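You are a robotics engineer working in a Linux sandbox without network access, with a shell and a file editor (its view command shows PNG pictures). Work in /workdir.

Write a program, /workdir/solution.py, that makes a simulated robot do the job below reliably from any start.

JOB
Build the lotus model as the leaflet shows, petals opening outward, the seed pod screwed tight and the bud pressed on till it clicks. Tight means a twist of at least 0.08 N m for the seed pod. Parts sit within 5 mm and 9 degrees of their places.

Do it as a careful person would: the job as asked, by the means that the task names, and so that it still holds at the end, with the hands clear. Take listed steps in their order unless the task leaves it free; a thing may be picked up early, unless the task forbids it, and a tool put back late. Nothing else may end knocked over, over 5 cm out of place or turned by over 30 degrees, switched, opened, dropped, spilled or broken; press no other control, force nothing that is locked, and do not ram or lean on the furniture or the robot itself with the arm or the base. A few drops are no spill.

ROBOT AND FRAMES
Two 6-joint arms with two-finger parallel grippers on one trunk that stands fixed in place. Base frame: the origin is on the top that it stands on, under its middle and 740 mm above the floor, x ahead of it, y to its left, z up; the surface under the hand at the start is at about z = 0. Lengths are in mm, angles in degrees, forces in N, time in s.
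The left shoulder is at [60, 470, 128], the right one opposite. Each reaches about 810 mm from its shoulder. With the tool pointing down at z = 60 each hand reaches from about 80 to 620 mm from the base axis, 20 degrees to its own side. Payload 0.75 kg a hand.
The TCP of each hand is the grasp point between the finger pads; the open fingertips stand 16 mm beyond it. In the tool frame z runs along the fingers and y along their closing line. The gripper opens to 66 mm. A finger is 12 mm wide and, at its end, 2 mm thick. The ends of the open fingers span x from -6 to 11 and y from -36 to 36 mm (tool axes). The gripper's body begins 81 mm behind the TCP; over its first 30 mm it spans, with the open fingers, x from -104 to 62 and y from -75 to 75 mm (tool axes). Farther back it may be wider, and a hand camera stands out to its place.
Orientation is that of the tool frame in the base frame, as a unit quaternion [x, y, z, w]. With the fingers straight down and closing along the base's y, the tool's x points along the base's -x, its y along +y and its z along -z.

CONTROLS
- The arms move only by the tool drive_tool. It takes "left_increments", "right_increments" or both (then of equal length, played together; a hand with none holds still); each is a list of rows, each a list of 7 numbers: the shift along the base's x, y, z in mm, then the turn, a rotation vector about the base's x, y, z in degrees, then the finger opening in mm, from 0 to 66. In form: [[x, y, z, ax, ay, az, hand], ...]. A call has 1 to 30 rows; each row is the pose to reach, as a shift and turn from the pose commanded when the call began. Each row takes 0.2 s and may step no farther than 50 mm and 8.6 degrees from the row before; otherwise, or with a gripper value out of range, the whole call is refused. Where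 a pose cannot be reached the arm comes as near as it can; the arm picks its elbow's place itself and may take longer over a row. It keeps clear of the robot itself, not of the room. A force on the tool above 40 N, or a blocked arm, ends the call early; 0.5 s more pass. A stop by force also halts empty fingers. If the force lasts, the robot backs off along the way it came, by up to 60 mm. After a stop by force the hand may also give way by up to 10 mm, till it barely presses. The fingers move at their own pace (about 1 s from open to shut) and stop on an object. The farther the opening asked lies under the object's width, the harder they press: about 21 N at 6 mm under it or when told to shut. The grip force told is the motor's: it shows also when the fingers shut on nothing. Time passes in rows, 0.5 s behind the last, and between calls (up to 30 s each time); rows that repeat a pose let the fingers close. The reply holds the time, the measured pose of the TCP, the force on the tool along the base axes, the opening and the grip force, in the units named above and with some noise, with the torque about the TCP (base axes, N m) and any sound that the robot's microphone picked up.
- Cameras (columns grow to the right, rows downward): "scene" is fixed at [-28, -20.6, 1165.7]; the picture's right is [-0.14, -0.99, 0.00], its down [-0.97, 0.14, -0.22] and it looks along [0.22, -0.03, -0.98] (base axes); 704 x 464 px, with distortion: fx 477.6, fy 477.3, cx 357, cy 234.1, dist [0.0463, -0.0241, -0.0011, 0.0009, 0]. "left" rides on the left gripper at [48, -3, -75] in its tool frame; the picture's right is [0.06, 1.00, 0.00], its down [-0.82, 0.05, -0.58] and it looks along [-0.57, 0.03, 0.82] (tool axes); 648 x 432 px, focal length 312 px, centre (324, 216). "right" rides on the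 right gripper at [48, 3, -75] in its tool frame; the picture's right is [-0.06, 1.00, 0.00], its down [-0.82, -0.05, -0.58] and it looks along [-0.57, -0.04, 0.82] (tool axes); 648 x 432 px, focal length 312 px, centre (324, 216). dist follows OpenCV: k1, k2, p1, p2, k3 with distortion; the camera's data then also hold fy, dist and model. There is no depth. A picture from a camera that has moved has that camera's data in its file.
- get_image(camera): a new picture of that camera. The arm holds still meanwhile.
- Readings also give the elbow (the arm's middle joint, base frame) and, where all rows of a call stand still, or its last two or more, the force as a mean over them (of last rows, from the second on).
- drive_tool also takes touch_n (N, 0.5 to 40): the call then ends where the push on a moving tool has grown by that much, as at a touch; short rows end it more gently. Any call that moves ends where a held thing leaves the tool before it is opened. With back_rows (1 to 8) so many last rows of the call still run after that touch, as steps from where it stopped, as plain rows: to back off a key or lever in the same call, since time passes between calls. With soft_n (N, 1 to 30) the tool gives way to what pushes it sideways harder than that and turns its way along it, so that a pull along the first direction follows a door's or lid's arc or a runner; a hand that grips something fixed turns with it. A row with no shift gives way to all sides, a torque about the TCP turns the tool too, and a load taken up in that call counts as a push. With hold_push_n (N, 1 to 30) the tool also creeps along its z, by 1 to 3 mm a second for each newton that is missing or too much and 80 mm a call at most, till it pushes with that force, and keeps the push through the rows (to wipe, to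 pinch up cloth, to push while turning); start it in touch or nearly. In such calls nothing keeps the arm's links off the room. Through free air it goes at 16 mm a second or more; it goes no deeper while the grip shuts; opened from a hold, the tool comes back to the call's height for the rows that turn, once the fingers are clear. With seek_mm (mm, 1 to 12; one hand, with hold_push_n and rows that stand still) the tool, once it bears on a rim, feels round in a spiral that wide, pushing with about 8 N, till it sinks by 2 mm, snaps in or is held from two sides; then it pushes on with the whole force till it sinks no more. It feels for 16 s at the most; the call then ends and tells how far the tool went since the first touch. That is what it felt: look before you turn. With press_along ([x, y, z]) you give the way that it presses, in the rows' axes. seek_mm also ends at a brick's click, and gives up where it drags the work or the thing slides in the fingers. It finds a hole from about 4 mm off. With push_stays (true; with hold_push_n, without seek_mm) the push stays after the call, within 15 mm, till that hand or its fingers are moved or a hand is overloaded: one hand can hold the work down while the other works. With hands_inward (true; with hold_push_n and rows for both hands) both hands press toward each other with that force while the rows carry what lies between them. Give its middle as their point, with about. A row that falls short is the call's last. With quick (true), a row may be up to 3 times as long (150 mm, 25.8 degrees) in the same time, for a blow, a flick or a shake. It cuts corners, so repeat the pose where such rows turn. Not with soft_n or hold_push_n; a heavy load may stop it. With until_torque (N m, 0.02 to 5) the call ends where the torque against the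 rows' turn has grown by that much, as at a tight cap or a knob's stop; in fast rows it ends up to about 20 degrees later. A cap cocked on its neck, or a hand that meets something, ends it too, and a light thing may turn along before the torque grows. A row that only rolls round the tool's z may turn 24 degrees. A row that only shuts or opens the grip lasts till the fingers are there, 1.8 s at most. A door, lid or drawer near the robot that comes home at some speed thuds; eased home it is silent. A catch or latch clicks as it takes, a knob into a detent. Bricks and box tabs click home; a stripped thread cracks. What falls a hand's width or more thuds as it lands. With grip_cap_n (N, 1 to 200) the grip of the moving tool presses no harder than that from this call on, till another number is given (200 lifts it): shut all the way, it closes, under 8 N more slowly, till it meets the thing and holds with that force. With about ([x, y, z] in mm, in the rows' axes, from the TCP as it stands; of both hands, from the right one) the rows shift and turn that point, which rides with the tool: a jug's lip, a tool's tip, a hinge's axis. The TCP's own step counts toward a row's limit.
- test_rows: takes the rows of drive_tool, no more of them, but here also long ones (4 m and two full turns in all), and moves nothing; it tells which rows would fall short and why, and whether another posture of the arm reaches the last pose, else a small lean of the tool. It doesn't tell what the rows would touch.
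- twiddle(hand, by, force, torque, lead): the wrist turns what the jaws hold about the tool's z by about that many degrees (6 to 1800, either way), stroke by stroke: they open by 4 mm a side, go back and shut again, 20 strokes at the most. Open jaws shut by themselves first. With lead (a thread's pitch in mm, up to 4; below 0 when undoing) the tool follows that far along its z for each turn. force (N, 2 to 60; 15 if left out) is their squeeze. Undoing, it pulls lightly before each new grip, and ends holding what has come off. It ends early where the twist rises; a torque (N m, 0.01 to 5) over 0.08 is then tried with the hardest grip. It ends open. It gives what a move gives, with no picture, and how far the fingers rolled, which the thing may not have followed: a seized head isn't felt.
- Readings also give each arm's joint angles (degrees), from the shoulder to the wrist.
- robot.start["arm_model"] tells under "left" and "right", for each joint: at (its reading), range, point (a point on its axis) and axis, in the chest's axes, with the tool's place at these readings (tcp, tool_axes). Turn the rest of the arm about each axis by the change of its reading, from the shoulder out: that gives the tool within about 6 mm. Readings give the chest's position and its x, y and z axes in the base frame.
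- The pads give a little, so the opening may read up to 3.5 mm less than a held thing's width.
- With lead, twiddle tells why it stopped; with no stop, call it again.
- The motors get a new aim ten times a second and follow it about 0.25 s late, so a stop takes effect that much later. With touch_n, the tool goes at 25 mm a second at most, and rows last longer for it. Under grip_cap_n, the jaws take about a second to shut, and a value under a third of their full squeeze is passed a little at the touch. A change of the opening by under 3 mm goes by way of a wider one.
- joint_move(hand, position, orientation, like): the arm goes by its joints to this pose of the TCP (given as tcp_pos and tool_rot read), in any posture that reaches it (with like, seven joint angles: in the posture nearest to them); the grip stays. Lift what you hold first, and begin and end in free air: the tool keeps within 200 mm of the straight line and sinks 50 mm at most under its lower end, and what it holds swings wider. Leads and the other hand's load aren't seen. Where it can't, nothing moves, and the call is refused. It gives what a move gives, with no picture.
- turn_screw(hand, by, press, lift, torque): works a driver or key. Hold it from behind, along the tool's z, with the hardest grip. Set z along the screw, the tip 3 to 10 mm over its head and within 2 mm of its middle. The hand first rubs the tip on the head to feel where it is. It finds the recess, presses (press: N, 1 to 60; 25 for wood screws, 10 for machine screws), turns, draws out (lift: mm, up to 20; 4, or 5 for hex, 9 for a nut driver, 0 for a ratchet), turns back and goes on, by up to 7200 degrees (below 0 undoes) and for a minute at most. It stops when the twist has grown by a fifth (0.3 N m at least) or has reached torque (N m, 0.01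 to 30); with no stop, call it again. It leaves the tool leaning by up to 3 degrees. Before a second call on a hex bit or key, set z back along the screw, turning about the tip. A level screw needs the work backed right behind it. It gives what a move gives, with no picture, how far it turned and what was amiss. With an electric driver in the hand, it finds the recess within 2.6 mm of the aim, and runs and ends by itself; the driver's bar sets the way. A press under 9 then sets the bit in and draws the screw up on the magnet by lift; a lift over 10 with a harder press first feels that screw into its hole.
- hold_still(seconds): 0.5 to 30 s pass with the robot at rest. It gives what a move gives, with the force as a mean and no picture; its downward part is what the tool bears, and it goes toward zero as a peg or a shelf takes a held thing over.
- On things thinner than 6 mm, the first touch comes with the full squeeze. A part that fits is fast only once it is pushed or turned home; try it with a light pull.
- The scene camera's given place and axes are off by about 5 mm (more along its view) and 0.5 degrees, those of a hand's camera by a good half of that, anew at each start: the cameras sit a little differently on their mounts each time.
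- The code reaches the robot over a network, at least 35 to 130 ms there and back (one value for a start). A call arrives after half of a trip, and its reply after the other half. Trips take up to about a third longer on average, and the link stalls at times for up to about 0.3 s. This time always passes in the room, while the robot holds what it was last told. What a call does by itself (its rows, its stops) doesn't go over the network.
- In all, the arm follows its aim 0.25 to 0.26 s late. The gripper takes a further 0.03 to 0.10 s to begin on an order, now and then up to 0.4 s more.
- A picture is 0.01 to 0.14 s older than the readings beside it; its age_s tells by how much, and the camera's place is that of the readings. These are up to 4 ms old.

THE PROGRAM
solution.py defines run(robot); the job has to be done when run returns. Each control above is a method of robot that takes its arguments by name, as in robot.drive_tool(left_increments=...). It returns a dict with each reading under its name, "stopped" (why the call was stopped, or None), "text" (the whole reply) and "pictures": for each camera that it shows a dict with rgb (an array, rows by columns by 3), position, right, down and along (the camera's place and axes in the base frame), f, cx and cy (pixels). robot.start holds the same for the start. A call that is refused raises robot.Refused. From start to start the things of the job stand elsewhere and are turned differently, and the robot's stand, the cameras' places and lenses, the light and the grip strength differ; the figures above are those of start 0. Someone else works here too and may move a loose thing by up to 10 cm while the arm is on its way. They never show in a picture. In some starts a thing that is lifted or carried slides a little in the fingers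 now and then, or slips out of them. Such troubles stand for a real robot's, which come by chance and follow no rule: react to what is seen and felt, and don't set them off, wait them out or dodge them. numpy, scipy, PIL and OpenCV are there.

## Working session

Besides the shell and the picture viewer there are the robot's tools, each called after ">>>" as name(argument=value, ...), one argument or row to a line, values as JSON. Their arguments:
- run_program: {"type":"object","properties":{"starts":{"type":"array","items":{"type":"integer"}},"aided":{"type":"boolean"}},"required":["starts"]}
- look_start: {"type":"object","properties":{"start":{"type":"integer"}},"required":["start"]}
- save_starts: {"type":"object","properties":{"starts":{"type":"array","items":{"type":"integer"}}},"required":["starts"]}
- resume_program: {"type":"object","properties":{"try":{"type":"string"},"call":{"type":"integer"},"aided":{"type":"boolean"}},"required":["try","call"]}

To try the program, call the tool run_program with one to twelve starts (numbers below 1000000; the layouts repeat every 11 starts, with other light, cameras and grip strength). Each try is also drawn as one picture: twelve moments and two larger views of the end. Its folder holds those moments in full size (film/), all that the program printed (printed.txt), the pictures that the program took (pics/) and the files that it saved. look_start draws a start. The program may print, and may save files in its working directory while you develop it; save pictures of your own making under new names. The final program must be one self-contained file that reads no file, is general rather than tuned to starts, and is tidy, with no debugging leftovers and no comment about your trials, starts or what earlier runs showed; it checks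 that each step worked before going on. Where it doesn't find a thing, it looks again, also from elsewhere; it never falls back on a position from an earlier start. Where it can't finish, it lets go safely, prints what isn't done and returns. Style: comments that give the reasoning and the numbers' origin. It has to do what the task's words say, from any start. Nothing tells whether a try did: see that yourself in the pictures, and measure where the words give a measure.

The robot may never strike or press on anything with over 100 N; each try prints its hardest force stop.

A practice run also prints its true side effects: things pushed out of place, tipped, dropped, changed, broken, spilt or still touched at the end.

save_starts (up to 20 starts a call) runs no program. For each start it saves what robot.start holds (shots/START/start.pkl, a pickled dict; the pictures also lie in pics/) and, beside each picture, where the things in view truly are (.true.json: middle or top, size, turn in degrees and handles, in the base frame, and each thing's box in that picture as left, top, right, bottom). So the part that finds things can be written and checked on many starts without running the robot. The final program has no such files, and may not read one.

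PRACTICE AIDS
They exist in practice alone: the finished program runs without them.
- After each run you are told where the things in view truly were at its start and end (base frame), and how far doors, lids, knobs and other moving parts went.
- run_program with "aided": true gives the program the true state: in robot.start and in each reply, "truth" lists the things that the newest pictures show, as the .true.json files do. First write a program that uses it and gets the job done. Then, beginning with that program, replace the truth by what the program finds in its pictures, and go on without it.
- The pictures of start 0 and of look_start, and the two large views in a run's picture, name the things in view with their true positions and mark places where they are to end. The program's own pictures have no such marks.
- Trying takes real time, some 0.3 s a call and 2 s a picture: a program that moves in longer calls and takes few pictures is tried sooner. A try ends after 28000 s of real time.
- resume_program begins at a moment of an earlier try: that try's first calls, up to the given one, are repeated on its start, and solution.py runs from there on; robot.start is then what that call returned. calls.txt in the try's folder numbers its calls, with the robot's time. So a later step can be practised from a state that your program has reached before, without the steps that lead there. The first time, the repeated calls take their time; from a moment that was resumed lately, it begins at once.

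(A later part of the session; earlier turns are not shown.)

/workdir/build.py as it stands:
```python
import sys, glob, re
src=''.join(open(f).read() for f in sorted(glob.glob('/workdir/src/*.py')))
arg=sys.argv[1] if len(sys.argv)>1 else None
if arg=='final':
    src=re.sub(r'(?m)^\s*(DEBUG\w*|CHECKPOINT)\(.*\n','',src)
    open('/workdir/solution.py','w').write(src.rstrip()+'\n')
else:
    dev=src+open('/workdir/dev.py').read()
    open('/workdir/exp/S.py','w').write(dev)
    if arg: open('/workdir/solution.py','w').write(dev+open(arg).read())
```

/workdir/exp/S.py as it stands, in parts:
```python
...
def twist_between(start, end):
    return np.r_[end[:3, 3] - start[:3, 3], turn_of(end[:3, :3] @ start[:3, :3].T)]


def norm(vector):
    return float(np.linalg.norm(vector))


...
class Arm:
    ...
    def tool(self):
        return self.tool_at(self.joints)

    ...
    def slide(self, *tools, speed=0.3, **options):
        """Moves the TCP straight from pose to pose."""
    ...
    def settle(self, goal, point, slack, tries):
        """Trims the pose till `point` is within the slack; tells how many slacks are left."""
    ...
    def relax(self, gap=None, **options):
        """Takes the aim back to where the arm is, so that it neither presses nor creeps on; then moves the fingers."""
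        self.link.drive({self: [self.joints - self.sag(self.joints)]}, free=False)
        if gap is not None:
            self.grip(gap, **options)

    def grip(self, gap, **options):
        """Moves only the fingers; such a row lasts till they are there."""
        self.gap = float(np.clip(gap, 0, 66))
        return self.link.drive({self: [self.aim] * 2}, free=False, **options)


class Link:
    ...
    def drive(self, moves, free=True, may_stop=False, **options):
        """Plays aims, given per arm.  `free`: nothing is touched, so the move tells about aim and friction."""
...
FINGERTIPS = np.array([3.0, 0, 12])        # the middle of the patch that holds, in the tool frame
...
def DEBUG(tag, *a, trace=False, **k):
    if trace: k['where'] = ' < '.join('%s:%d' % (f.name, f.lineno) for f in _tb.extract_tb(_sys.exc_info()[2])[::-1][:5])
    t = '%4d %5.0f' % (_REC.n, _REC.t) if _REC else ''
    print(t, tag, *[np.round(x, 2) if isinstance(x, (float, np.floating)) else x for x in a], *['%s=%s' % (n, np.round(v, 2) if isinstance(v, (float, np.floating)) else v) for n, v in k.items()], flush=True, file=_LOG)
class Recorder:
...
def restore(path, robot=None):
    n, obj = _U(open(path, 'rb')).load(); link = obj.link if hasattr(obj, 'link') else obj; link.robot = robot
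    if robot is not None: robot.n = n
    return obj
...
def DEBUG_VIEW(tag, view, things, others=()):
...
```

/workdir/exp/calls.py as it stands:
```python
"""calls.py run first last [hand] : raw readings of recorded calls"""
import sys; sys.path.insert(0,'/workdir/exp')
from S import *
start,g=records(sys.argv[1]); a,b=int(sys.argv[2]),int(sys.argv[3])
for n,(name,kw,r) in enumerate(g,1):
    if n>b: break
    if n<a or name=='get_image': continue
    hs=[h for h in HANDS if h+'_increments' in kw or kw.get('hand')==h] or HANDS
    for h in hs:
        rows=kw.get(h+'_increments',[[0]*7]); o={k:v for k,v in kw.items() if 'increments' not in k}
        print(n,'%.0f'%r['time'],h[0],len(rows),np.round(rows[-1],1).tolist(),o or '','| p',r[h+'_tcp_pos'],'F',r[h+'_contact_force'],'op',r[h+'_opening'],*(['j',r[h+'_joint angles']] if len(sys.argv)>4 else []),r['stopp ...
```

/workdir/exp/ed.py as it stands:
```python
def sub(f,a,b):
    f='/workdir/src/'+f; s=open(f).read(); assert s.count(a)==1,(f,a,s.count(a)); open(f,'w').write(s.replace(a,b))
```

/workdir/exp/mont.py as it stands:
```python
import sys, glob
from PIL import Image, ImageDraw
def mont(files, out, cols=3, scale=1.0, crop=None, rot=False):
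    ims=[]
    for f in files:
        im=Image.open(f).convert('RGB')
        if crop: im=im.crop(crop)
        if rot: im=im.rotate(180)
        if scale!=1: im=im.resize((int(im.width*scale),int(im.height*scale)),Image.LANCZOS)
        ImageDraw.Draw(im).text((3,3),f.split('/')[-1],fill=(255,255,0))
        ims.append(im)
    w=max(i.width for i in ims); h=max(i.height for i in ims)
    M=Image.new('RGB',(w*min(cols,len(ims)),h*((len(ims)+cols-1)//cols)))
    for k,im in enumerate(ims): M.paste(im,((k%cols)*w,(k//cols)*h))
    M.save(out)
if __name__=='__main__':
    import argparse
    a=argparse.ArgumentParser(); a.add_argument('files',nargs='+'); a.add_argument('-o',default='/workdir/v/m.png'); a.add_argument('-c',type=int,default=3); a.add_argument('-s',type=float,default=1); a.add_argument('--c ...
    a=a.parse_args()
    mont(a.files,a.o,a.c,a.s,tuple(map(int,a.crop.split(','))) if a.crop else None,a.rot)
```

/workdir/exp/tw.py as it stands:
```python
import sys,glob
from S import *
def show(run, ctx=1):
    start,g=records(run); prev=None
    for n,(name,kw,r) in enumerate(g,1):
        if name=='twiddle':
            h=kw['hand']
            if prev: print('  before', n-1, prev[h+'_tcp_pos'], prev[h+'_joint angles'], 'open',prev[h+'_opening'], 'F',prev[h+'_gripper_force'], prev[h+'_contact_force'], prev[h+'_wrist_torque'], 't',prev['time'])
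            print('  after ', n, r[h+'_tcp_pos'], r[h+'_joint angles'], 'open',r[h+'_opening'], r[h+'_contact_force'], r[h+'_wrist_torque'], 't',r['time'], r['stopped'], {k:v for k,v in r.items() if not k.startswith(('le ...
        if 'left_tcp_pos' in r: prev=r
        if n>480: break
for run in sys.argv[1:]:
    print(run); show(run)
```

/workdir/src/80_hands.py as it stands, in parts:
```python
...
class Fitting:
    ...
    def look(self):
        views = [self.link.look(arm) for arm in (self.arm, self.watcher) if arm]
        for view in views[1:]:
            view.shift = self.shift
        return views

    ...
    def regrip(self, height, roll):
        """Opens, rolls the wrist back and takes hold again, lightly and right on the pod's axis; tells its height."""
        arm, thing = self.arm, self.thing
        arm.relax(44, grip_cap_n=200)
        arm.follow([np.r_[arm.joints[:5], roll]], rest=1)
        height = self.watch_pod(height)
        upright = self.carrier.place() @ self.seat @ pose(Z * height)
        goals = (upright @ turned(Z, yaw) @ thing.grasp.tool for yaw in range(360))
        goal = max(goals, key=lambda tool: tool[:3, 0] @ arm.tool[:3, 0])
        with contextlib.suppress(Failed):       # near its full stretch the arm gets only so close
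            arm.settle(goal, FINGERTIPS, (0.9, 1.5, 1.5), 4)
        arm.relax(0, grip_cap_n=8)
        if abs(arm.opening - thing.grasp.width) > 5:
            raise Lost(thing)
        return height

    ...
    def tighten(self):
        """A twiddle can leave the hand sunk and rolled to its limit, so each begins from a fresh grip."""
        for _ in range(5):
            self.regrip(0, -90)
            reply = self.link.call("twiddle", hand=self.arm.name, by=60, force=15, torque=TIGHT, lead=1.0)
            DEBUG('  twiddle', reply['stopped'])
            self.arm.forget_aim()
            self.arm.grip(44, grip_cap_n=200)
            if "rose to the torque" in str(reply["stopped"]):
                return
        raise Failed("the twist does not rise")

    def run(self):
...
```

```bash
cd /workdir; cut -c1-200 runs/025_start112/log.txt; cd exp; sed -i 's/if n>480: break/if n>600: break/' tw.py; python3 tw.py 025_start112 | cut -c1-240
```

```text
 313   602   watch 0.88 0.83 0.70 foot=[0.34 0.04 0.4 ] held=[ 0.4 -0.2  0.4  0.4  0.1 -0. ] base=[ 0.3  0.7 -0.1 -0.3] shift=[ 0.3 -0.1 -0.2]
 320   628    reply twiddle the twist at the wrist rose to the torque asked for {'fingers rolled': 0.0, 'strokes': 2}
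 320   628   twiddle the twist at the wrist rose to the torque asked for
 321   629 done 0 [-60.6   37.41  50.8   -0.66  90.9  -80.09] [321.76   7.52 144.14] 
 326   632   watch 0.88 0.84 0.70 foot=[0.26 0.04 0.44] held=[ 0.4 -0.1  0.4  0.4  0.4  0. ] base=[ 0.2  0.1  0.  -0.3] shift=[ 0.4 -0.2 -0.4]
 332   669    reply twiddle the force on the tool changed by as much as was asked; the commanded pose is now the measured one {'fingers rolled': 0.0, 'strokes': 1}
 332   669   twiddle the force on the tool changed by as much as was asked; the commanded pose is now the measured one
 338   674   watch 0.90 0.83 0.67 foot=[ 0.31 -0.08  0.27] held=[ 0.3 -0.1  0.3 -0.1  0.2 -0. ] base=[-0.  -0.1  0.  -0. ] shift=[ 0.3  0.2 -0.5]
 345   712    reply twiddle the force on the tool changed by as much as was asked; the commanded pose is now the measured one {'fingers rolled': 0.0, 'strokes': 1}
 345   712   twiddle the force on the tool changed by as much as was asked; the commanded pose is now the measured one
 351   718   watch 0.90 0.84 0.67 foot=[ 0.37 -0.01  0.3 ] held=[ 0.4 -0.1  0.3 -0.   0.1 -0. ] base=[-0.1  0.  -0.1  0.2] shift=[ 0.4  0.6 -0.6]
 358   738    reply twiddle the twist at the wrist rose to the torque asked for {'fingers rolled': 0.0, 'strokes': 2}
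 358   738   twiddle the twist at the wrist rose to the torque asked for
 359   740 done 1 [-60.53  39.1   47.52  -0.4   93.51 -53.94] [324.04   6.66 145.56] 
 364   743   watch 0.85 0.84 0.73 foot=[0.18 0.06 0.44] held=[ 0.3 -0.1  0.4  0.4  0.6  0. ] base=[ 0.4  0.2 -0.2 -0.4] shift=[ 0.1 -0.  -0.3]
 369   762    reply twiddle the twist at the wrist rose to the torque asked for {'fingers rolled': 1.0, 'strokes': 2}
 369   762   twiddle the twist at the wrist rose to the torque asked for
 370   763 done 2 [-60.51  39.03  47.    -1.18  93.68 -58.82] [322.36   4.58 148.98] 
 375   767   watch 0.86 0.83 0.63 foot=[0.21 0.01 0.42] held=[ 0.4 -0.1  0.4  0.3  0.6  0. ] base=[-0.1 -0.1  0.2  0.2] shift=[ 0.1 -0.4 -0.2]
 379   785    reply twiddle the twist at the wrist rose to the torque asked for {'fingers rolled': 0.0, 'strokes': 2}
 379   785   twiddle the twist at the wrist rose to the torque asked for
 380   786 done 3 [-60.82  38.91  46.32   0.21  94.81 -83.3 ] [323.17   7.25 153.56] 
025_start112
  before 12 [319.1, 4.4, 144.3] [60.6, 37.4, 0.0, 49.9, 0.8, 91.7, 90.3] open 31.3 F 5.1 [4.3, -8.4, 3.1] [0.26, 0.09, 0.0] t 609.1
  after  13 [318.9, 4.0, 139.9] [60.6, 37.4, 0.0, 50.8, 0.9, 90.7, 80.1] open 65.7 [-0.8, 1.2, -1.5] [-0.06, -0.11, 0.01] t 627.6 the twist at the wrist rose to the torque asked for {'fingers rolled': 0.0, 'strokes': 2}
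  before 24 [319.6, 4.6, 145.1] [60.6, 37.4, 0.0, 49.8, 0.7, 91.8, 90.2] open 30.8 F 6.8 [4.0, -7.1, 5.3] [0.24, 0.23, 0.02] t 638.4
  after  25 [318.3, 7.0, 192.8] [60.5, 38.7, 0.0, 38.3, 1.0, 101.9, 38.7] open 65.9 [-4.7, 8.3, -5.0] [-0.19, -0.05, -0.02] t 668.6 the force on the tool changed by as much as was asked; the commanded pose is now the measured one {'fingers 
  before 37 [321.5, 2.0, 147.2] [60.9, 38.6, 0.0, 47.3, -0.2, 93.2, 89.7] open 31.2 F 7.6 [-1.1, 0.5, 2.0] [-0.15, -0.08, 0.01] t 681.2
  after  38 [319.8, 3.9, 194.8] [60.8, 39.4, 0.0, 36.6, 0.1, 102.2, 38.0] open 65.8 [-4.6, 9.1, -5.6] [-0.17, -0.11, 0.02] t 712.0 the force on the tool changed by as much as was asked; the commanded pose is now the measured one {'fingers r
  before 50 [319.8, 3.1, 143.8] [60.6, 39.2, 0.0, 46.9, 0.8, 94.1, 89.5] open 31.0 F 6.8 [1.4, -5.3, -0.5] [-0.12, -0.18, 0.04] t 724.6
  after  51 [321.3, 4.7, 141.5] [60.5, 39.1, 0.0, 47.5, 0.4, 93.8, 53.9] open 47.7 [-3.9, 7.2, -2.8] [-0.14, -0.16, -0.01] t 738.5 the twist at the wrist rose to the torque asked for {'fingers rolled': 0.0, 'strokes': 2}
  before 61 [319.3, 2.2, 144.5] [60.5, 39.1, 0.0, 46.9, 1.3, 93.9, 90.0] open 30.8 F 7.6 [5.2, -8.4, 5.4] [0.17, 0.19, 0.05] t 748.5
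  after  62 [320.0, 2.3, 142.8] [60.5, 39.0, 0.0, 47.3, 1.2, 93.5, 58.8] open 47.9 [5.1, -8.7, 3.6] [0.15, 0.14, -0.02] t 762.2 the twist at the wrist rose to the torque asked for {'fingers rolled': 1.0, 'strokes': 2}
  before 71 [319.5, 4.6, 145.4] [60.9, 39.0, 0.0, 46.9, -0.1, 94.6, 90.5] open 30.9 F 6.6 [1.8, -1.8, 1.0] [0.13, 0.14, 0.02] t 771.5
  after  72 [319.9, 4.1, 149.3] [60.8, 38.9, 0.0, 46.3, 0.0, 94.8, 83.3] open 47.6 [-0.5, 0.1, -0.6] [0.03, -0.05, -0.01] t 784.8 the twist at the wrist rose to the torque asked for {'fingers rolled': 0.0, 'strokes': 2}
```

```bash
cd /workdir; cat exp/over.sh
```

```text
#!/bin/bash
# over.sh 024 : troubles, twist, sounds and pecks of each start of a run
cd /workdir
for d in $(ls -vd runs/$1_start*); do echo "== ${d#*start}: $(tail -1 $d/printed.txt)"; grep -E "TROUBLE|push [lr]|failed|Trace|Error" $d/log.txt | sed 's/where=.*//' | cut -c1-170
echo "   $(grep -E "^ *[0-9]+ +[0-9]+ +twiddle" $d/log.txt | sed 's/.*twiddle//' | sort | uniq -c | tr -s ' \n' ' ') $(grep -oE "'heard': '[^']*'" $d/log.txt | sort | uniq -c | tr -s ' \n' ' ') pecks>2: $(awk '/ peck /{n=$4} / sits /{if (n>1) {printf "%s:%d ", $4, n+1}; n=0}' $d/log.txt) inspects $(grep -c 'inspect base' $d/log.txt)"; done
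```

```bash
cd /workdir/exp; export OMP_NUM_THREADS=1 OPENBLAS_NUM_THREADS=1; ls ../runs/024_start120/ck | grep -i snug; cat > e_tmp.py <<'EOF'
from ed import sub
sub('80_hands.py', '''        with contextlib.suppress(Failed):       # near its full stretch the arm gets only so close
            arm.settle(goal, FINGERTIPS, (0.9, 1.5, 1.5), 4)
''', '''        with contextlib.suppress(Failed):       # near its full stretch the arm gets only so close
            if norm(twist_between(arm.tool, goal)[:3]) > 10:
                arm.slide(goal, speed=0.1)
            arm.settle(goal, FINGERTIPS, (0.9, 1.5, 1.5), 4)
''')
EOF
python3 e_tmp.py
cat > e26.py <<'EOF'


def run(robot):
    import glob
    robot = Recorder(robot)
    try:
        F = restore(glob.glob('/workdir/runs/024_start120/ck/*_snug.ck')[0], robot); arm = F.arm; link = F.link; h = arm.name
        F.tighten()
        DEBUG('done', arm.joints, arm.tool[:3, 3], link.heard)
        F.regrip(0, 60)
        arm.relax(0, grip_cap_n=200)
        for k in range(26):
            aim = arm.aim - np.r_[0, 0, 0, 0, 0, 0.7 if k < 20 else 3]
            r = link.drive({arm: [aim] * 5}, free=False)
            DEBUG('undo', k, aim=arm.aim[5], roll=arm.joints[5], torque=r[h + '_wrist_torque'], grip=r[h + '_gripper_force'])
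            if k % 5 == 0: DEBUG_VIEW('undo', link.look(arm), [F.thing])
    except Exception: _tb.print_exc(file=_LOG)
EOF
cd ..; python3 build.py exp/e26.py
```

```text
0273_snug.ck
```

>>> resume_program(
  try="024_start120",
  call=273,
)

```text
start 120: the program ran to its end; ended at 604 s after 56 calls; force stops 0; side effects: lotus pod is still touched; picture: runs/026_start120/film.png
truly, at the start (base frame, mm): blue pond base middle [355.0, 0.0, 13.0], turned -87.0 degrees; flower stem middle [368.0, 186.0, 66.0], turned -172.0 degrees; large petal middle [592.0, 357.0, 3.0], turned 114.0 degrees; large petal middle [299.0, 364.0, 12.0], turned -92.0 degrees; large petal middle [221.0, 47.0, 3.0], turned 99.0 degrees; large petal middle [487.0, 518.0, 3.0], turned 159.0 degrees; large petal middle [471.0, 360.0, 9.0], turned 125.0 degrees; large petal middle [263.0, 154.0, 11.0], turned -122.0 degrees; small petal middle [321.0, -280.0, 13.0], turned 112.0 degrees; small petal middle [183.0, -160.0, 3.0], turned 66.0 degrees; small petal middle [446.0, -465.0, 3.0], turned -85.0 degrees; small petal middle [490.0, -56.0, 3.0], turned 143.0 degrees; small petal middle [295.0, -223.0, 11.0], turned -134.0 degrees; small petal middle [212.0, -227.0, 7.0], turned 2.0 degrees; yellow stamen ring middle [188.0, -327.0, 12.0], turned -77.0 degrees; bud stalk middle [441.0, -295.0, 84.0], turned -90.0 degrees
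truly, at the end (base frame, mm): blue pond base middle [355.0, 1.0, 13.0], turned -87.0 degrees; flower stem middle [365.0, 31.0, 67.0], turned 99.0 degrees; large petal middle [592.0, 357.0, 3.0], turned 114.0 degrees; large petal middle [299.0, 364.0, 12.0], turned -92.0 degrees; large petal middle [221.0, 47.0, 3.0], turned 99.0 degrees; large petal middle [487.0, 518.0, 3.0], turned 159.0 degrees; large petal middle [471.0, 360.0, 9.0], turned 125.0 degrees; large petal middle [263.0, 154.0, 11.0], turned -122.0 degrees; small petal middle [321.0, -280.0, 13.0], turned 112.0 degrees; small petal middle [183.0, -160.0, 3.0], turned 66.0 degrees; small petal middle [446.0, -465.0, 3.0], turned -85.0 degrees; small petal middle [490.0, -56.0, 3.0], turned 143.0 degrees; small petal middle [295.0, -223.0, 11.0], turned -134.0 degrees; small petal middle [212.0, -227.0, 7.0], turned 2.0 degrees; yellow stamen ring middle [365.0, 31.0, 115.0], turned -169.0 degrees; bud stalk middle [441.0, -295.0, 84.0], turned -90.0 degrees
```

```bash
cd /workdir; cut -c1-200 runs/026_start120/log.txt; ls runs/026_start120/dv
```

```text
 279   529   watch 0.87 0.84 0.87 foot=[ 0.2  -0.26  0.23] held=[ 0.3 -0.2  0.2 -0.1  0.   0. ] base=[ 0.9  1.5 -0.5  0.4] shift=[ 0.3  0.9 -0.2]
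 282   545    reply twiddle the twist at the wrist rose to the torque asked for {'fingers rolled': 5.0, 'strokes': 2}
 282   545   twiddle the twist at the wrist rose to the torque asked for
 283   546 done [-56.54  38.    48.69   3.23  91.29 -80.03] [365.11  33.58 147.59] 
 289   553   watch 0.87 0.82 0.78 foot=[-0.32  0.2   0.17] held=[-0.3  0.1  0.2  0.   0.1  0. ] base=[ 0.3 -0.1 -0.2 -0. ] shift=[ 0.3  1.9 -0.4]
 298   564 undo 0 aim=58.88 roll=59.1 torque=[-0.17, -0.04, -0.05] grip=20.7
 300   565 undo 1 aim=58.18 roll=58.19 torque=[0.28, 0.26, -0.02] grip=20.7
 301   567 undo 2 aim=57.48 roll=57.91 torque=[-0.26, -0.26, -0.04] grip=20.8
 302   569 undo 3 aim=56.78 roll=56.99 torque=[0.23, 0.13, -0.04] grip=20.4
 303   570 undo 4 aim=56.08 roll=56.16 torque=[-0.23, -0.29, -0.03] grip=20.7
 304   572 undo 5 aim=55.38 roll=55.78 torque=[0.01, 0.11, -0.04] grip=20.9
 306   574 undo 6 aim=54.68 roll=54.89 torque=[0.29, 0.08, 0.0] grip=21.2
 307   575 undo 7 aim=53.98 roll=53.99 torque=[0.06, 0.13, -0.02] grip=20.6
 308   577 undo 8 aim=53.28 roll=53.76 torque=[-0.26, -0.28, -0.03] grip=20.4
 309   578 undo 9 aim=52.58 roll=52.8 torque=[0.25, 0.19, -0.01] grip=20.4
 310   580 undo 10 aim=51.88 roll=52.08 torque=[-0.24, -0.27, -0.05] grip=20.8
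 312   582 undo 11 aim=51.18 roll=51.36 torque=[-0.01, 0.08, -0.06] grip=20.4
 313   583 undo 12 aim=50.48 roll=51.18 torque=[-0.23, -0.29, -0.08] grip=21.0
 314   585 undo 13 aim=49.78 roll=50.57 torque=[0.28, 0.07, -0.08] grip=20.9
 315   586 undo 14 aim=49.08 roll=49.52 torque=[0.04, 0.16, -0.13] grip=20.8
 316   588 undo 15 aim=48.38 roll=49.11 torque=[0.11, 0.25, -0.21] grip=20.5
 318   590 undo 16 aim=47.68 roll=48.47 torque=[0.06, 0.26, -0.19] grip=21.0
 319   591 undo 17 aim=46.98 roll=47.76 torque=[-0.2, -0.15, -0.18] grip=20.9
 320   593 undo 18 aim=46.28 roll=46.98 torque=[-0.21, -0.27, -0.16] grip=20.7
 321   594 undo 19 aim=45.58 roll=46.51 torque=[-0.26, -0.25, -0.22] grip=21.3
 322   596 undo 20 aim=42.58 roll=43.6 torque=[0.26, 0.11, -0.18] grip=20.8
 324   598 undo 21 aim=39.58 roll=40.09 torque=[-0.05, 0.03, -0.15] grip=20.7
 325   599 undo 22 aim=36.58 roll=37.29 torque=[0.29, 0.04, -0.12] grip=20.8
 326   601 undo 23 aim=33.58 roll=34.25 torque=[0.28, 0.05, -0.11] grip=20.7
 327   602 undo 24 aim=30.58 roll=30.96 torque=[0.27, -0.04, -0.09] grip=20.6
 328   604 undo 25 aim=27.58 roll=27.88 torque=[0.1, 0.11, -0.07] grip=20.3
0279_watch_pod_l.jpg
0279_watch_pod_r.jpg
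0289_watch_pod_l.jpg
0289_watch_pod_r.jpg
0299_undo.jpg
0305_undo.jpg
0311_undo.jpg
0317_undo.jpg
0323_undo.jpg
0329_undo.jpg
```

```bash
cd /workdir/exp; export OMP_NUM_THREADS=1 OPENBLAS_NUM_THREADS=1; cat > e_tmp.py <<'EOF'
from ed import sub
sub('80_hands.py', '''        """A twiddle can leave the hand sunk and rolled to its limit, so each begins from a fresh grip."""
        for _ in range(5):
            self.regrip(0, -90)
''', '''        """A twiddle that ends for another reason may leave the hand risen, sunk or rolled to its limit."""
        for _ in range(6):
''')
sub('80_hands.py', '''            if "rose to the torque" in str(reply["stopped"]):
                return
''', '''            if "rose to the torque" in str(reply["stopped"]):
                return
            self.regrip(0, -90)
''')
EOF
python3 e_tmp.py; cd ..; python3 build.py; sed -n 1,30p runs/024_start112/log.txt | cut -c1-420; cd exp; python3 calls.py 024_start112 68 76 j | cut -c1-260
```

```text
  71   125 calib errors=[[ 0.27 -0.51 -0.37  0.14  0.5  -1.94  0.01  0.61 -0.01  0.07  0.37  5.14  1.76 -3.32  0.11  0.06 -0.04]
 [ 0.1   0.11 -0.03  0.9  -1.74  1.4  -0.01 -0.61  0.01  0.02 -0.37  2.96  1.03  0.32  0.04 -0.27  0.01]] leftover=[0.05 0.04 0.05 0.01 0.01 0.01] n=2359 px=0.25 per=[  0   0   0   0  71   3 155   2  34  79 129  40  60 124  15 171 192   7   7   7   0  99   8 171  25  57  99 145  70  94 133  19 152 191]
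  71   125 found; missing []
  71   125 stock leaflet [619, -36, 135] 0.30 left tray [355, 248, 16] 0.71 right tray [358, -322, 15] 0.68 base [311, -24, 14] 0.63 stem [186, -20, 59] 0.84 leaf [441, -250, 43] 0.77 stalk [446, -341, 85] 0.85 pod [324, 452, 18] 0.85 ring [102, -208, 12] 0.57 large [290, 118, 12] 0.81 large [483, 100, 5] 0.79 large [433, 389, 12] 0.80 large [166, 286, 4] 0.70 large [179, 361, 4] 0.72 small [292, -187, 12] 0.88 large
  71   125 plan right [ 441. -250.   43.] round 0 0 0 cost=8.0 brushed=0
  72   158    reply drive_tool None {'heard': 'thud'}
  73   158   sight leaf [np.float64(0.11)] moved=[ 0.3 -0.1  1.2 -1.3 -2.7 -1.1]
  73   158 TROUBLE the leaf is not where it was where=pick:2043 < take_up:2538 < mount:2550 < build:2601
  87   180   tray left tray 0.71 128 [-0.9  3.   0.1  0.   0.  -0.1]
  87   180   tray right tray 0.6 761 [-0.2  0.   0.1 -0.1  0.   0. ]
  87   180 found; missing []
  87   180 plan right [ 425. -291.   40.] round 1 -150 0 cost=15.68 brushed=0
  90   189   sight leaf [np.float64(0.9)] moved=[ 0.3 -0.2  0.  -0.  -0.1 -0.6]
  92   193   at grasp 0.57 [-0.76  0.29 -0.12  0.23  0.08 -0.11]
  94   195   gripped round 1 -150 0 opening=6.5 width=7.8
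  96   197   sight leaf [np.float64(0.83)] moved=[ 0.2  0.2 -0.4  0.2 -0.3  0.3]
  96   197 next right fit=inf relay=6.27 grasp=round 0 -15 0 at=[ 310. -200.  240.]
 100   205   sight leaf [np.float64(0.81)] moved=[-0.2 -1.4  0.4 -0.6 -0.4 -1.1]
 102   210   sight leaf [np.float64(0.79)] moved=[-0.6  0.7 -0.8 -0.7 -0.2  0.7]
 104   214   at grasp 0.51 [ 0.1   0.76 -0.17  0.26  0.11  0.07]
 106   216   gripped round 0 -15 0 opening=16.5 width=17.3
 110   219   sight leaf [np.float64(0.84)] moved=[ 0.2  0.8  0.4  0.2 -1.  -1. ]
 110   219 next left fit=0.25 relay=inf grasp=None at=None
 112   228 lookout [  33.73    7.47  124.18   71.06   56.57 -121.05] drag=[0. 0. 0.]
 116   234   watch 0.60 foot=[ 0.87 -1.42 43.17] held=[-1.1 -0.6  0.8  0.2 -0.   0.5] base=[-1.1 -0.6  0.8  0.5] shift=[ 0.7 -0.2 -0.6]
 116   234   model 0.6 moved=1.21
 116   234   sight leaf [np.float64(0.68), np.float64(0.6), np.float64(0.65), np.float64(0.65), np.float64(0.57), np.float64(0.39), np.float64(0.58), np.float64(0.65), np.float64(0.62), np.float64(0.63), np.float64(0.07), np.float64(0.07), np.float64(0.06), np.float64(0.11)] moved=[ 0.1  0.1  0.4  1.5  0.  -0. ]
 116   234   watch 0.68 0.59 foot=[ 0.23 -2.26 43.43] held=[-0.   0.  -0.   0.1  0.1 -0.2] base=[ 0.6 -0.  -0.5 -0.1] shift=[ 0.  -0.4  0. ]
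 119   237   sight leaf [np.float64(0.8)] moved=[ 0.3 -0.5  0.3 -1.2  0.1 -0.3]
 119   237   watch 0.79 0.57 foot=[-0.97  0.48 26.34] held=[-0.   0.  -0.1  0.1  0.1 -0.1] base=[ 0.2  0.5 -0.7  0.2] shift=[ 0.  -0.5  0.6]
69 122 r 10 [93.3, 4.1, -5.8, 18.7, 23.7, -27.3, 66.0]  | p [339.9, -130.8, 229.1] F [-5.6, -7.3, -4.0] op 66.2 j [55.2, 0.6, 0.0, 92.7, -11.7, 64.4, 53.1]   
71 125 r 11 [-46.9, -332.7, 69.2, -12.3, 21.9, -4.5, 66.0]  | p [298.3, -459.5, 300.9] F [6.3, 1.3, 4.1] op 66.2 j [2.5, -21.2, 0.0, 97.5, 0.0, 103.7, 2.4]   
72 158 r 15 [147.4, 207.6, -177.8, -1.7, 0.5, 5.8, 50.0]  | p [438.5, -255.7, 121.7] F [-8.2, -4.8, -1.5] op 50.2 j [30.2, 17.9, 0.0, 86.4, -1.6, 77.1, 24.5]  thud 
74 160 l 1 [1.0, 0.2, 0.9, 0.2, -0.1, 0.1, 66.0]  | p [297.7, 460.5, 302.3] F [-1.4, 0.6, -2.1] op 66.1 j [2.4, -21.4, 0.0, 97.4, -0.1, 103.8, 2.3]   
75 160 l 2 [0.0, 0.0, 0.0, 0.0, 0.0, 0.0, 66.0] {'grip_cap_n': 200} | p [297.4, 460.5, 302.6] F [-1.4, -0.5, -1.8] op 66.1 j [2.4, -21.4, 0.0, 97.4, -0.1, 103.8, 2.3]   
76 161 r 1 [-2.0, -1.9, 6.4, 0.4, -0.5, 0.1, 50.0]  | p [438.7, -255.9, 122.2] F [1.7, 1.4, 0.0] op 50.2 j [30.2, 17.9, 0.0, 86.2, -1.6, 77.4, 24.5]   
```

```bash
cd /workdir; cat src/60_room.py
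```

```text
# ---------------------------------------------------------------- keeping clear

def beads(start, end, radius, count):
    return [(*point, radius) for point in np.linspace(start, end, count)]


@functools.lru_cache(None)
def hand_balls(opening):
    """Balls (x, y, z, radius) in the tool frame that fill the fingers and the hand's body."""
    balls = []
    for z in (15, 12, 8, 3, -3, -11, -21, -34, -50, -66):
        low, high, pad, thick = finger_cut(z)
        radius = max(1.2, 0.55 * thick)
        for side in (-1, 1):
            y = side * (opening / 2 + pad + thick / 2)
            balls += beads((low + 0.8 * radius, y, z), (high - 0.8 * radius, y, z), radius, 4 if z > 10 else 3)
    for x in (-17, 13):                                              # the rail that the fingers run on
        balls += beads((x, -60, -98), (x, 60, -98), 25, 5)
    for z in (-102, -132):                                           # the motor, on the side away from the camera
        balls += beads((-84, 0, z), (-40, 0, z), 35, 3)
    balls += [(50, 0, -80, 19), (42, 0, -104, 23)]                   # the camera
    balls += beads((0, 0, -135), (0, 0, -200), 41, 3)
    return np.array(balls, float)


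def arm_balls(arm, joints):
    """Balls along the upper arm and forearm, for joint angles of shape (n, 6)."""
    _, axes, points = chain(arm.shoulder, joints + arm.offsets)
    shoulder, elbow, wrist = points[:, 1], points[:, 2], points[:, 4]
    ahead = np.cross(axes[:, 1], unit(elbow - shoulder))
    bend = elbow - CRANK * unit(ahead + unit(elbow - shoulder) * CRANK / UPPER)
    upper = np.linspace(shoulder, bend, 7, axis=1)[:, 2:]
    lower = np.linspace(elbow, wrist, 8, axis=1)
    return np.concatenate([upper, lower], 1), np.r_[[42] * 4, 48, 52, 45, 42, 42, 40, 40, 40, 42]


@functools.lru_cache(None)
def part_balls(kind):
    points = SHAPES[kind].skin(6.0)[0]
    return np.c_[points[::max(1, len(points) // 90)], np.full(len(points), 1.5)[::max(1, len(points) // 90)]]


def posed(tools, balls):
    """The balls' centres for each of the poses."""
    return np.einsum("nij,mj->nmi", tools[:, :3, :3], balls[:, :3]) + tools[:, None, :3, 3]


def gaps_to(shape, where, centres, radii, care):
    """How far each ball stays from a shape, up to `care`."""
    local = apply(inverse(where), centres)
    if shape.blocks is not None:
        beyond = np.maximum(shape.blocks[0] - local[..., None, :], local[..., None, :] - shape.blocks[1])
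        distances = np.linalg.norm(np.maximum(beyond, 0), axis=-1) + np.minimum(beyond.max(-1), 0)
        return np.minimum(distances.min(-1) - radii, care)
    gaps = np.linalg.norm(np.maximum(abs(local - shape.centre) - shape.half, 0), axis=-1) - radii
    near = gaps < care
    distances = shape.tree.query(local[near], distance_upper_bound=care + 55)[0]        # no ball is wider than that
    gaps[near] = distances - np.broadcast_to(radii, near.shape)[near]
    return np.minimum(gaps, care)


CAMERA, GAZE = np.array([48.0, 0, -75]), spin(Y * -18) @ Z      # in the tool frame; the gaze passes the fingertips


def looking_at(spot, distance, pitches):
    """Tool poses all round a spot in which the camera sees it from that far."""
    return np.array([hand_pose(spot, yaw, pitch) @ pose(-CAMERA - GAZE * distance)
                     for yaw in range(0, 360, 15) for pitch in pitches])


class Room:
    """Everything that the arms must keep clear of, and ways round it."""
    CARE = 22.0                     # clearances beyond this are all the same
    GRAZE = 2.5                     # the fingertips may graze what a petal lies on: its rim is only 3 to 11 mm up

    def __init__(self, link):
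        self.link, self.arms = link, link.arms
        self.feet = {arm: Thing("foot", pose(arm.shoulder * [1, 1, 0] + 4.5 * X)) for arm in self.arms}
        self.things = [Thing("pole", pose()), *self.feet.values()]
        self.table, self.right_wall, self.back_wall = 0.0, -640.0, 700.0       # safe bounds till the trays are found
        self.chance = np.random.default_rng(0)
        self.mishaps = []           # tool poses in which a grasp has failed

    def the(self, kind):
        return next((thing for thing in self.things if thing.kind == kind), None)

    def mishaps_at(self, thing):
        """How many grasps have failed, or are being tried, within a part's length of it."""
        return sum(norm(tool[:3, 3] - thing.middle) < 45 for tool in self.mishaps)

    def model(self):
        """The base and all that is mounted on it."""
        return [thing for thing in self.things if self.the("base") in thing.carriers()]

    def gaps(self, centres, radii, skip=()):
        """The least clearance of each set of balls from the table, the walls and the things that no hand holds."""
        lifted = centres + np.outer(radii < 3, Z * self.GRAZE)
        gaps = np.min([lifted[..., 2] - self.table, centres[..., 1] - self.right_wall,
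                       self.back_wall - centres[..., 0]], axis=0)
        least = np.minimum((gaps - radii).min(1), self.CARE)
        low, high = (centres - radii[:, None]).min(1), (centres + radii[:, None]).max(1)
        for thing in self.things:
            if thing not in skip and isinstance(thing.carriers()[-1], Thing):
                where, balls = thing.place(), lifted if thing.kind in FIXTURES else centres
                middle, half = apply(where, thing.shape.centre), abs(where[:3, :3]) @ thing.shape.half + self.CARE
                near = np.all((low < middle + half) & (high > middle - half), axis=1) & (least > -2)
                if near.any():
                    gaps = gaps_to(thing.shape, where, balls[near], radii, self.CARE)
                    least[near] = np.minimum(least[near], gaps.min(1))
        return least

    def body(self, arm, joints, opening, load=None):
        """Centres and radii of the balls of the hand, its load (kind and pose in the tool frame) and the arm."""
        balls = hand_balls(round(opening))
        if load:
            held = part_balls(load[0])
            balls = np.vstack([np.c_[apply(load[1], held[:, :3]), held[:, 3]], balls])
        links, radii = arm_balls(arm, joints)
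        return np.concatenate([posed(arm.tool_at(joints), balls), links], 1), np.r_[balls[:, 3], radii]

    def held_by(self, arm):
        return next((thing for thing in self.things if thing.holder is arm), None)

    def load(self, arm):
        thing = self.held_by(arm)
        return (thing.kind, thing.pose) if thing else None

    def clearance(self, arm, joints, opening, load=None, skip=(), other=None):
        """The clearance at each of these joint angles; from the `other` arm too, as it now stands."""
        joints = np.reshape(joints, (-1, 6))
        centres, radii = self.body(arm, joints, opening, load)
        least = self.gaps(centres, radii, skip)
        # The robot keeps a hand off its arm's foot by the readings and aims, which are off by up to 15 mm.
        foot, balls = self.feet[arm], hand_balls(round(opening))
        as_read = posed(chain(arm.shoulder, joints)[0], balls)
        least = np.minimum(least, gaps_to(foot.shape, foot.pose, as_read, balls[:, 3] + 5, self.CARE).min(1))
        # The hand can fold back against its own upper arm, whose five balls come thirteenth from last.
        hand, upper = slice(-40, -13), slice(-13, -8)
        apart = np.linalg.norm(centres[:, hand, None] - centres[:, None, upper], axis=3)
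        apart = apart - radii[hand, None] - radii[upper]
        least = np.minimum(least, apart.min((1, 2)))
        if other:
            theirs, sizes = self.body(other, other.joints[None], other.opening, self.load(other))
            if np.linalg.norm(centres[:, ::4, None] - theirs[0, ::4], axis=3).min() < 220:
                least = np.minimum(least, [(cdist(own, theirs[0]) - radii[:, None] - sizes).min() for own in centres])
        return least

    def partner(self, arm):
        return self.arms[1 - self.arms.index(arm)]

    def route(self, arm, goal):
        """Joint angles by way of which the arm gets to the goal with room to spare (a lazy roadmap)."""
        start = arm.joints
        if not within_range(goal, give=4):
            raise Failed("the %s arm can't reach that far" % arm.name)
        state = (max(arm.opening, arm.gap), self.load(arm), (), self.partner(arm))
        nodes = [start, goal]
        ends = self.clearance(arm, nodes, *state)
        # The first nodes lie above either end, and where the arm is drawn in; chance adds more if need be.
        ways = (Z * 45, Z * 110, Z * 190, Z * 70 - flat(start[0]) * 70, Z * 70 - flat(goal[0]) * 70)
        nodes += [arm.joints_for(shifted(arm.tool_at(end), way)) for end in (start, goal) for way in ways]
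        nodes += [np.r_[a[0], lean, bend, b[3], 80, b[5]] for a in (start, goal) for b in (start, goal)
                  for lean, bend in ((-15, 90), (-35, 120))]
        for spare in (16, 16, 10, 6):
            nodes[2:] = [node for node in nodes[2:] if within_range(node)]
            points = np.array(nodes)
            points = points[np.r_[True, True, self.clearance(arm, points[2:], *state) > spare]]
            costs = np.linalg.norm((points[:, None] - points) * [1, 1, 1, 0.5, 0.6, 0.4], axis=2) + 8
            checked = set()
            for _ in range(60):
                lengths, before = dijkstra(costs, indices=1, return_predecessors=True)
                if not np.isfinite(lengths[0]):
                    break
                order = [0]
                while order[-1] != 1:
                    order.append(before[order[-1]])
                for i, j in zip(order, order[1:]):
                    if (i, j) not in checked:
                        along = np.linspace(points[i], points[j], 3 + int(costs[i, j] / 2))
                        tcps = arm.tool_at(np.vstack([along, start, goal]))[:, :3, 3]
                        # At its ends the way may be as tight as they are, and widens from there.
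                        allowed = np.minimum(spare, (ends - 0.7 + 0.12 * cdist(tcps[:-2], tcps[-2:])).min(1))
                        if np.any(self.clearance(arm, along, *state) < allowed):
                            costs[i, j] = costs[j, i] = 0
                            break
                        checked.add((i, j))
                else:
                    return list(points[order[1:]])
            share = self.chance.random((25, 1))
            between = start * share + goal * (1 - share) + [0, -15, 0, 0, 0, 0]
            nodes += list(between + self.chance.normal(size=(25, 6)) * [15, 18, 22, 30, 25, 40])
        raise Failed("no free way for the %s arm" % arm.name)

    def travel(self, arm, goal, rest=0):
        """Goes to these joint angles, slowing at each corner."""
        corners, rows = [arm.joints] + self.route(arm, goal), []
        for start, end in zip(corners, corners[1:]):
            if abs(end - start).max() > 0.05:
                rows += arm.paced([end], start=start)
        aims = arm.aims_along(rows or [goal])
        self.link.drive({arm: aims + aims[-1:] * rest})

    def park(self, arm):
        """Takes an arm out of the other one's way."""
        home = arm.joints_for(mirrored(arm, *HOME))
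        if abs(arm.joints - home)[:3].max() > 8:
            self.travel(arm, home)

    def postures(self, arm, tools, opening, load=None, skip=(), margin=1.5):
        """For each tool pose a cost for strain and tight room; it is infinite where the pose can't be."""
        joints = arm.joints_for(np.asarray(tools))
        costs = strain(joints)
        able = np.isfinite(costs)
        if able.any():
            room = self.clearance(arm, joints[able], opening, load, skip)
            costs[able] += np.where(room > margin, 4 * ramp(room, margin + 6, margin) ** 2, np.inf)
        return costs

    def way_out(self, arm, joints, opening, length, skip=(), margin=1.0):
        """A clear straight move of the open hand away from these joint angles, back along the fingers or upward."""
        tool = arm.tool_at(joints)
        back, inward = -tool[:3, 2], unit((arm.shoulder - tool[:3, 3]) * [1, 1, 0])
        for way in (back, unit(Z + back), Z, unit(Z + back + 0.5 * inward), unit(back + 0.5 * inward)):
            path = arm.line(joints, shifted(tool, way * length))
            if path and self.clearance(arm, path, opening, skip=skip).min() > margin:
                return path
        return None

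    def lookout(self, arm, points, busy, face=None):
        """Joint angles from which this hand watches the other at work, or None.

        The other arm goes through the joint angles `busy`.  The best place shows the most of the points, crosswise
        to the working hand's own camera, and looks squarely on the `face` (a normal) of a flat part.
        """
        other, spot = self.partner(arm), points.mean(0)
        tools = np.concatenate([looking_at(spot, distance, (-5, 10, 25, 40, 55)) for distance in (175, 215, 270)])
        costs = self.postures(arm, tools, 66, margin=14) / 3
        joints, eyes = arm.joints_for(tools), posed(tools, CAMERA[None])[:, 0]
        theirs, sizes = self.body(other, np.array(busy), 44)
        sights, own = unit(spot - eyes), unit(spot - apply(other.tool_at(busy[0]), CAMERA))
        costs += np.linalg.norm(eyes - spot, axis=1) / 60 + 4 * (sights @ own) ** 2 + self.chance.random(len(costs))
        if face is not None:
            costs += 6 * ramp(abs(sights @ face), 0.8, 0.2)
        shapes = [(thing.shape, thing.place()) for thing in self.things if thing.holder is not other]
        best = (np.inf, None)
        for k in np.argsort(costs):
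            if costs[k] >= best[0]:
                break
            centres, radii = self.body(arm, joints[k:k + 1], 66)
            if min((cdist(centres[0], each) - radii[:, None] - sizes).min() for each in theirs) > 22:
                aside = np.linalg.norm(np.cross(unit(points - eyes[k])[:, None], theirs[0] - eyes[k]), axis=2)
                shown = unhidden(eyes[k], points + 2 * unit(eyes[k] - points), shapes) & (aside > sizes).all(1)
                best = min(best, (costs[k] + 8 * (1 - shown.mean()), joints[k]), key=lambda option: option[0])
        return best[1]

    def viewpoints(self, arm, spot, distance, count):
        """Joint angles from which the hand's camera sees a spot from different sides, in the order of its roll."""
        tools = looking_at(spot, distance, (-5, 10, 25))
        costs, chosen = self.postures(arm, tools, 66, margin=15), []
        ways = tools[:, :3, :3] @ GAZE
        while len(chosen) < count and np.isfinite(costs).any():
            apart = cdist(ways, ways[chosen]).min(1) if chosen else np.linalg.norm(ways[:, :2], axis=1)
            chosen.append(np.argmin(costs - 8 * apart))
            costs[chosen[-1]] = np.inf
        found = sorted(arm.joints_for(tools[chosen]), key=lambda joints: joints[5])
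        return found[::-1] if arm.joints[5] > 0 else found
```

```bash
cd /workdir; ls -v runs/024_start112/dv | head -8; cd exp; python3 mont.py ../runs/024_start112/dv/0073_sight_leaf_r.jpg ../runs/024_start112/dv/0090_sight_leaf_r.jpg -o /workdir/v/a.png -c 2 -s 0.6
```

```text
0073_sight_leaf_r.jpg
0090_sight_leaf_r.jpg
0096_sight_leaf_r.jpg
0100_sight_leaf_r.jpg
0102_sight_leaf_l.jpg
0110_sight_leaf_l.jpg
0110_sight_leaf_r.jpg
0116_sight_leaf_l.jpg
```

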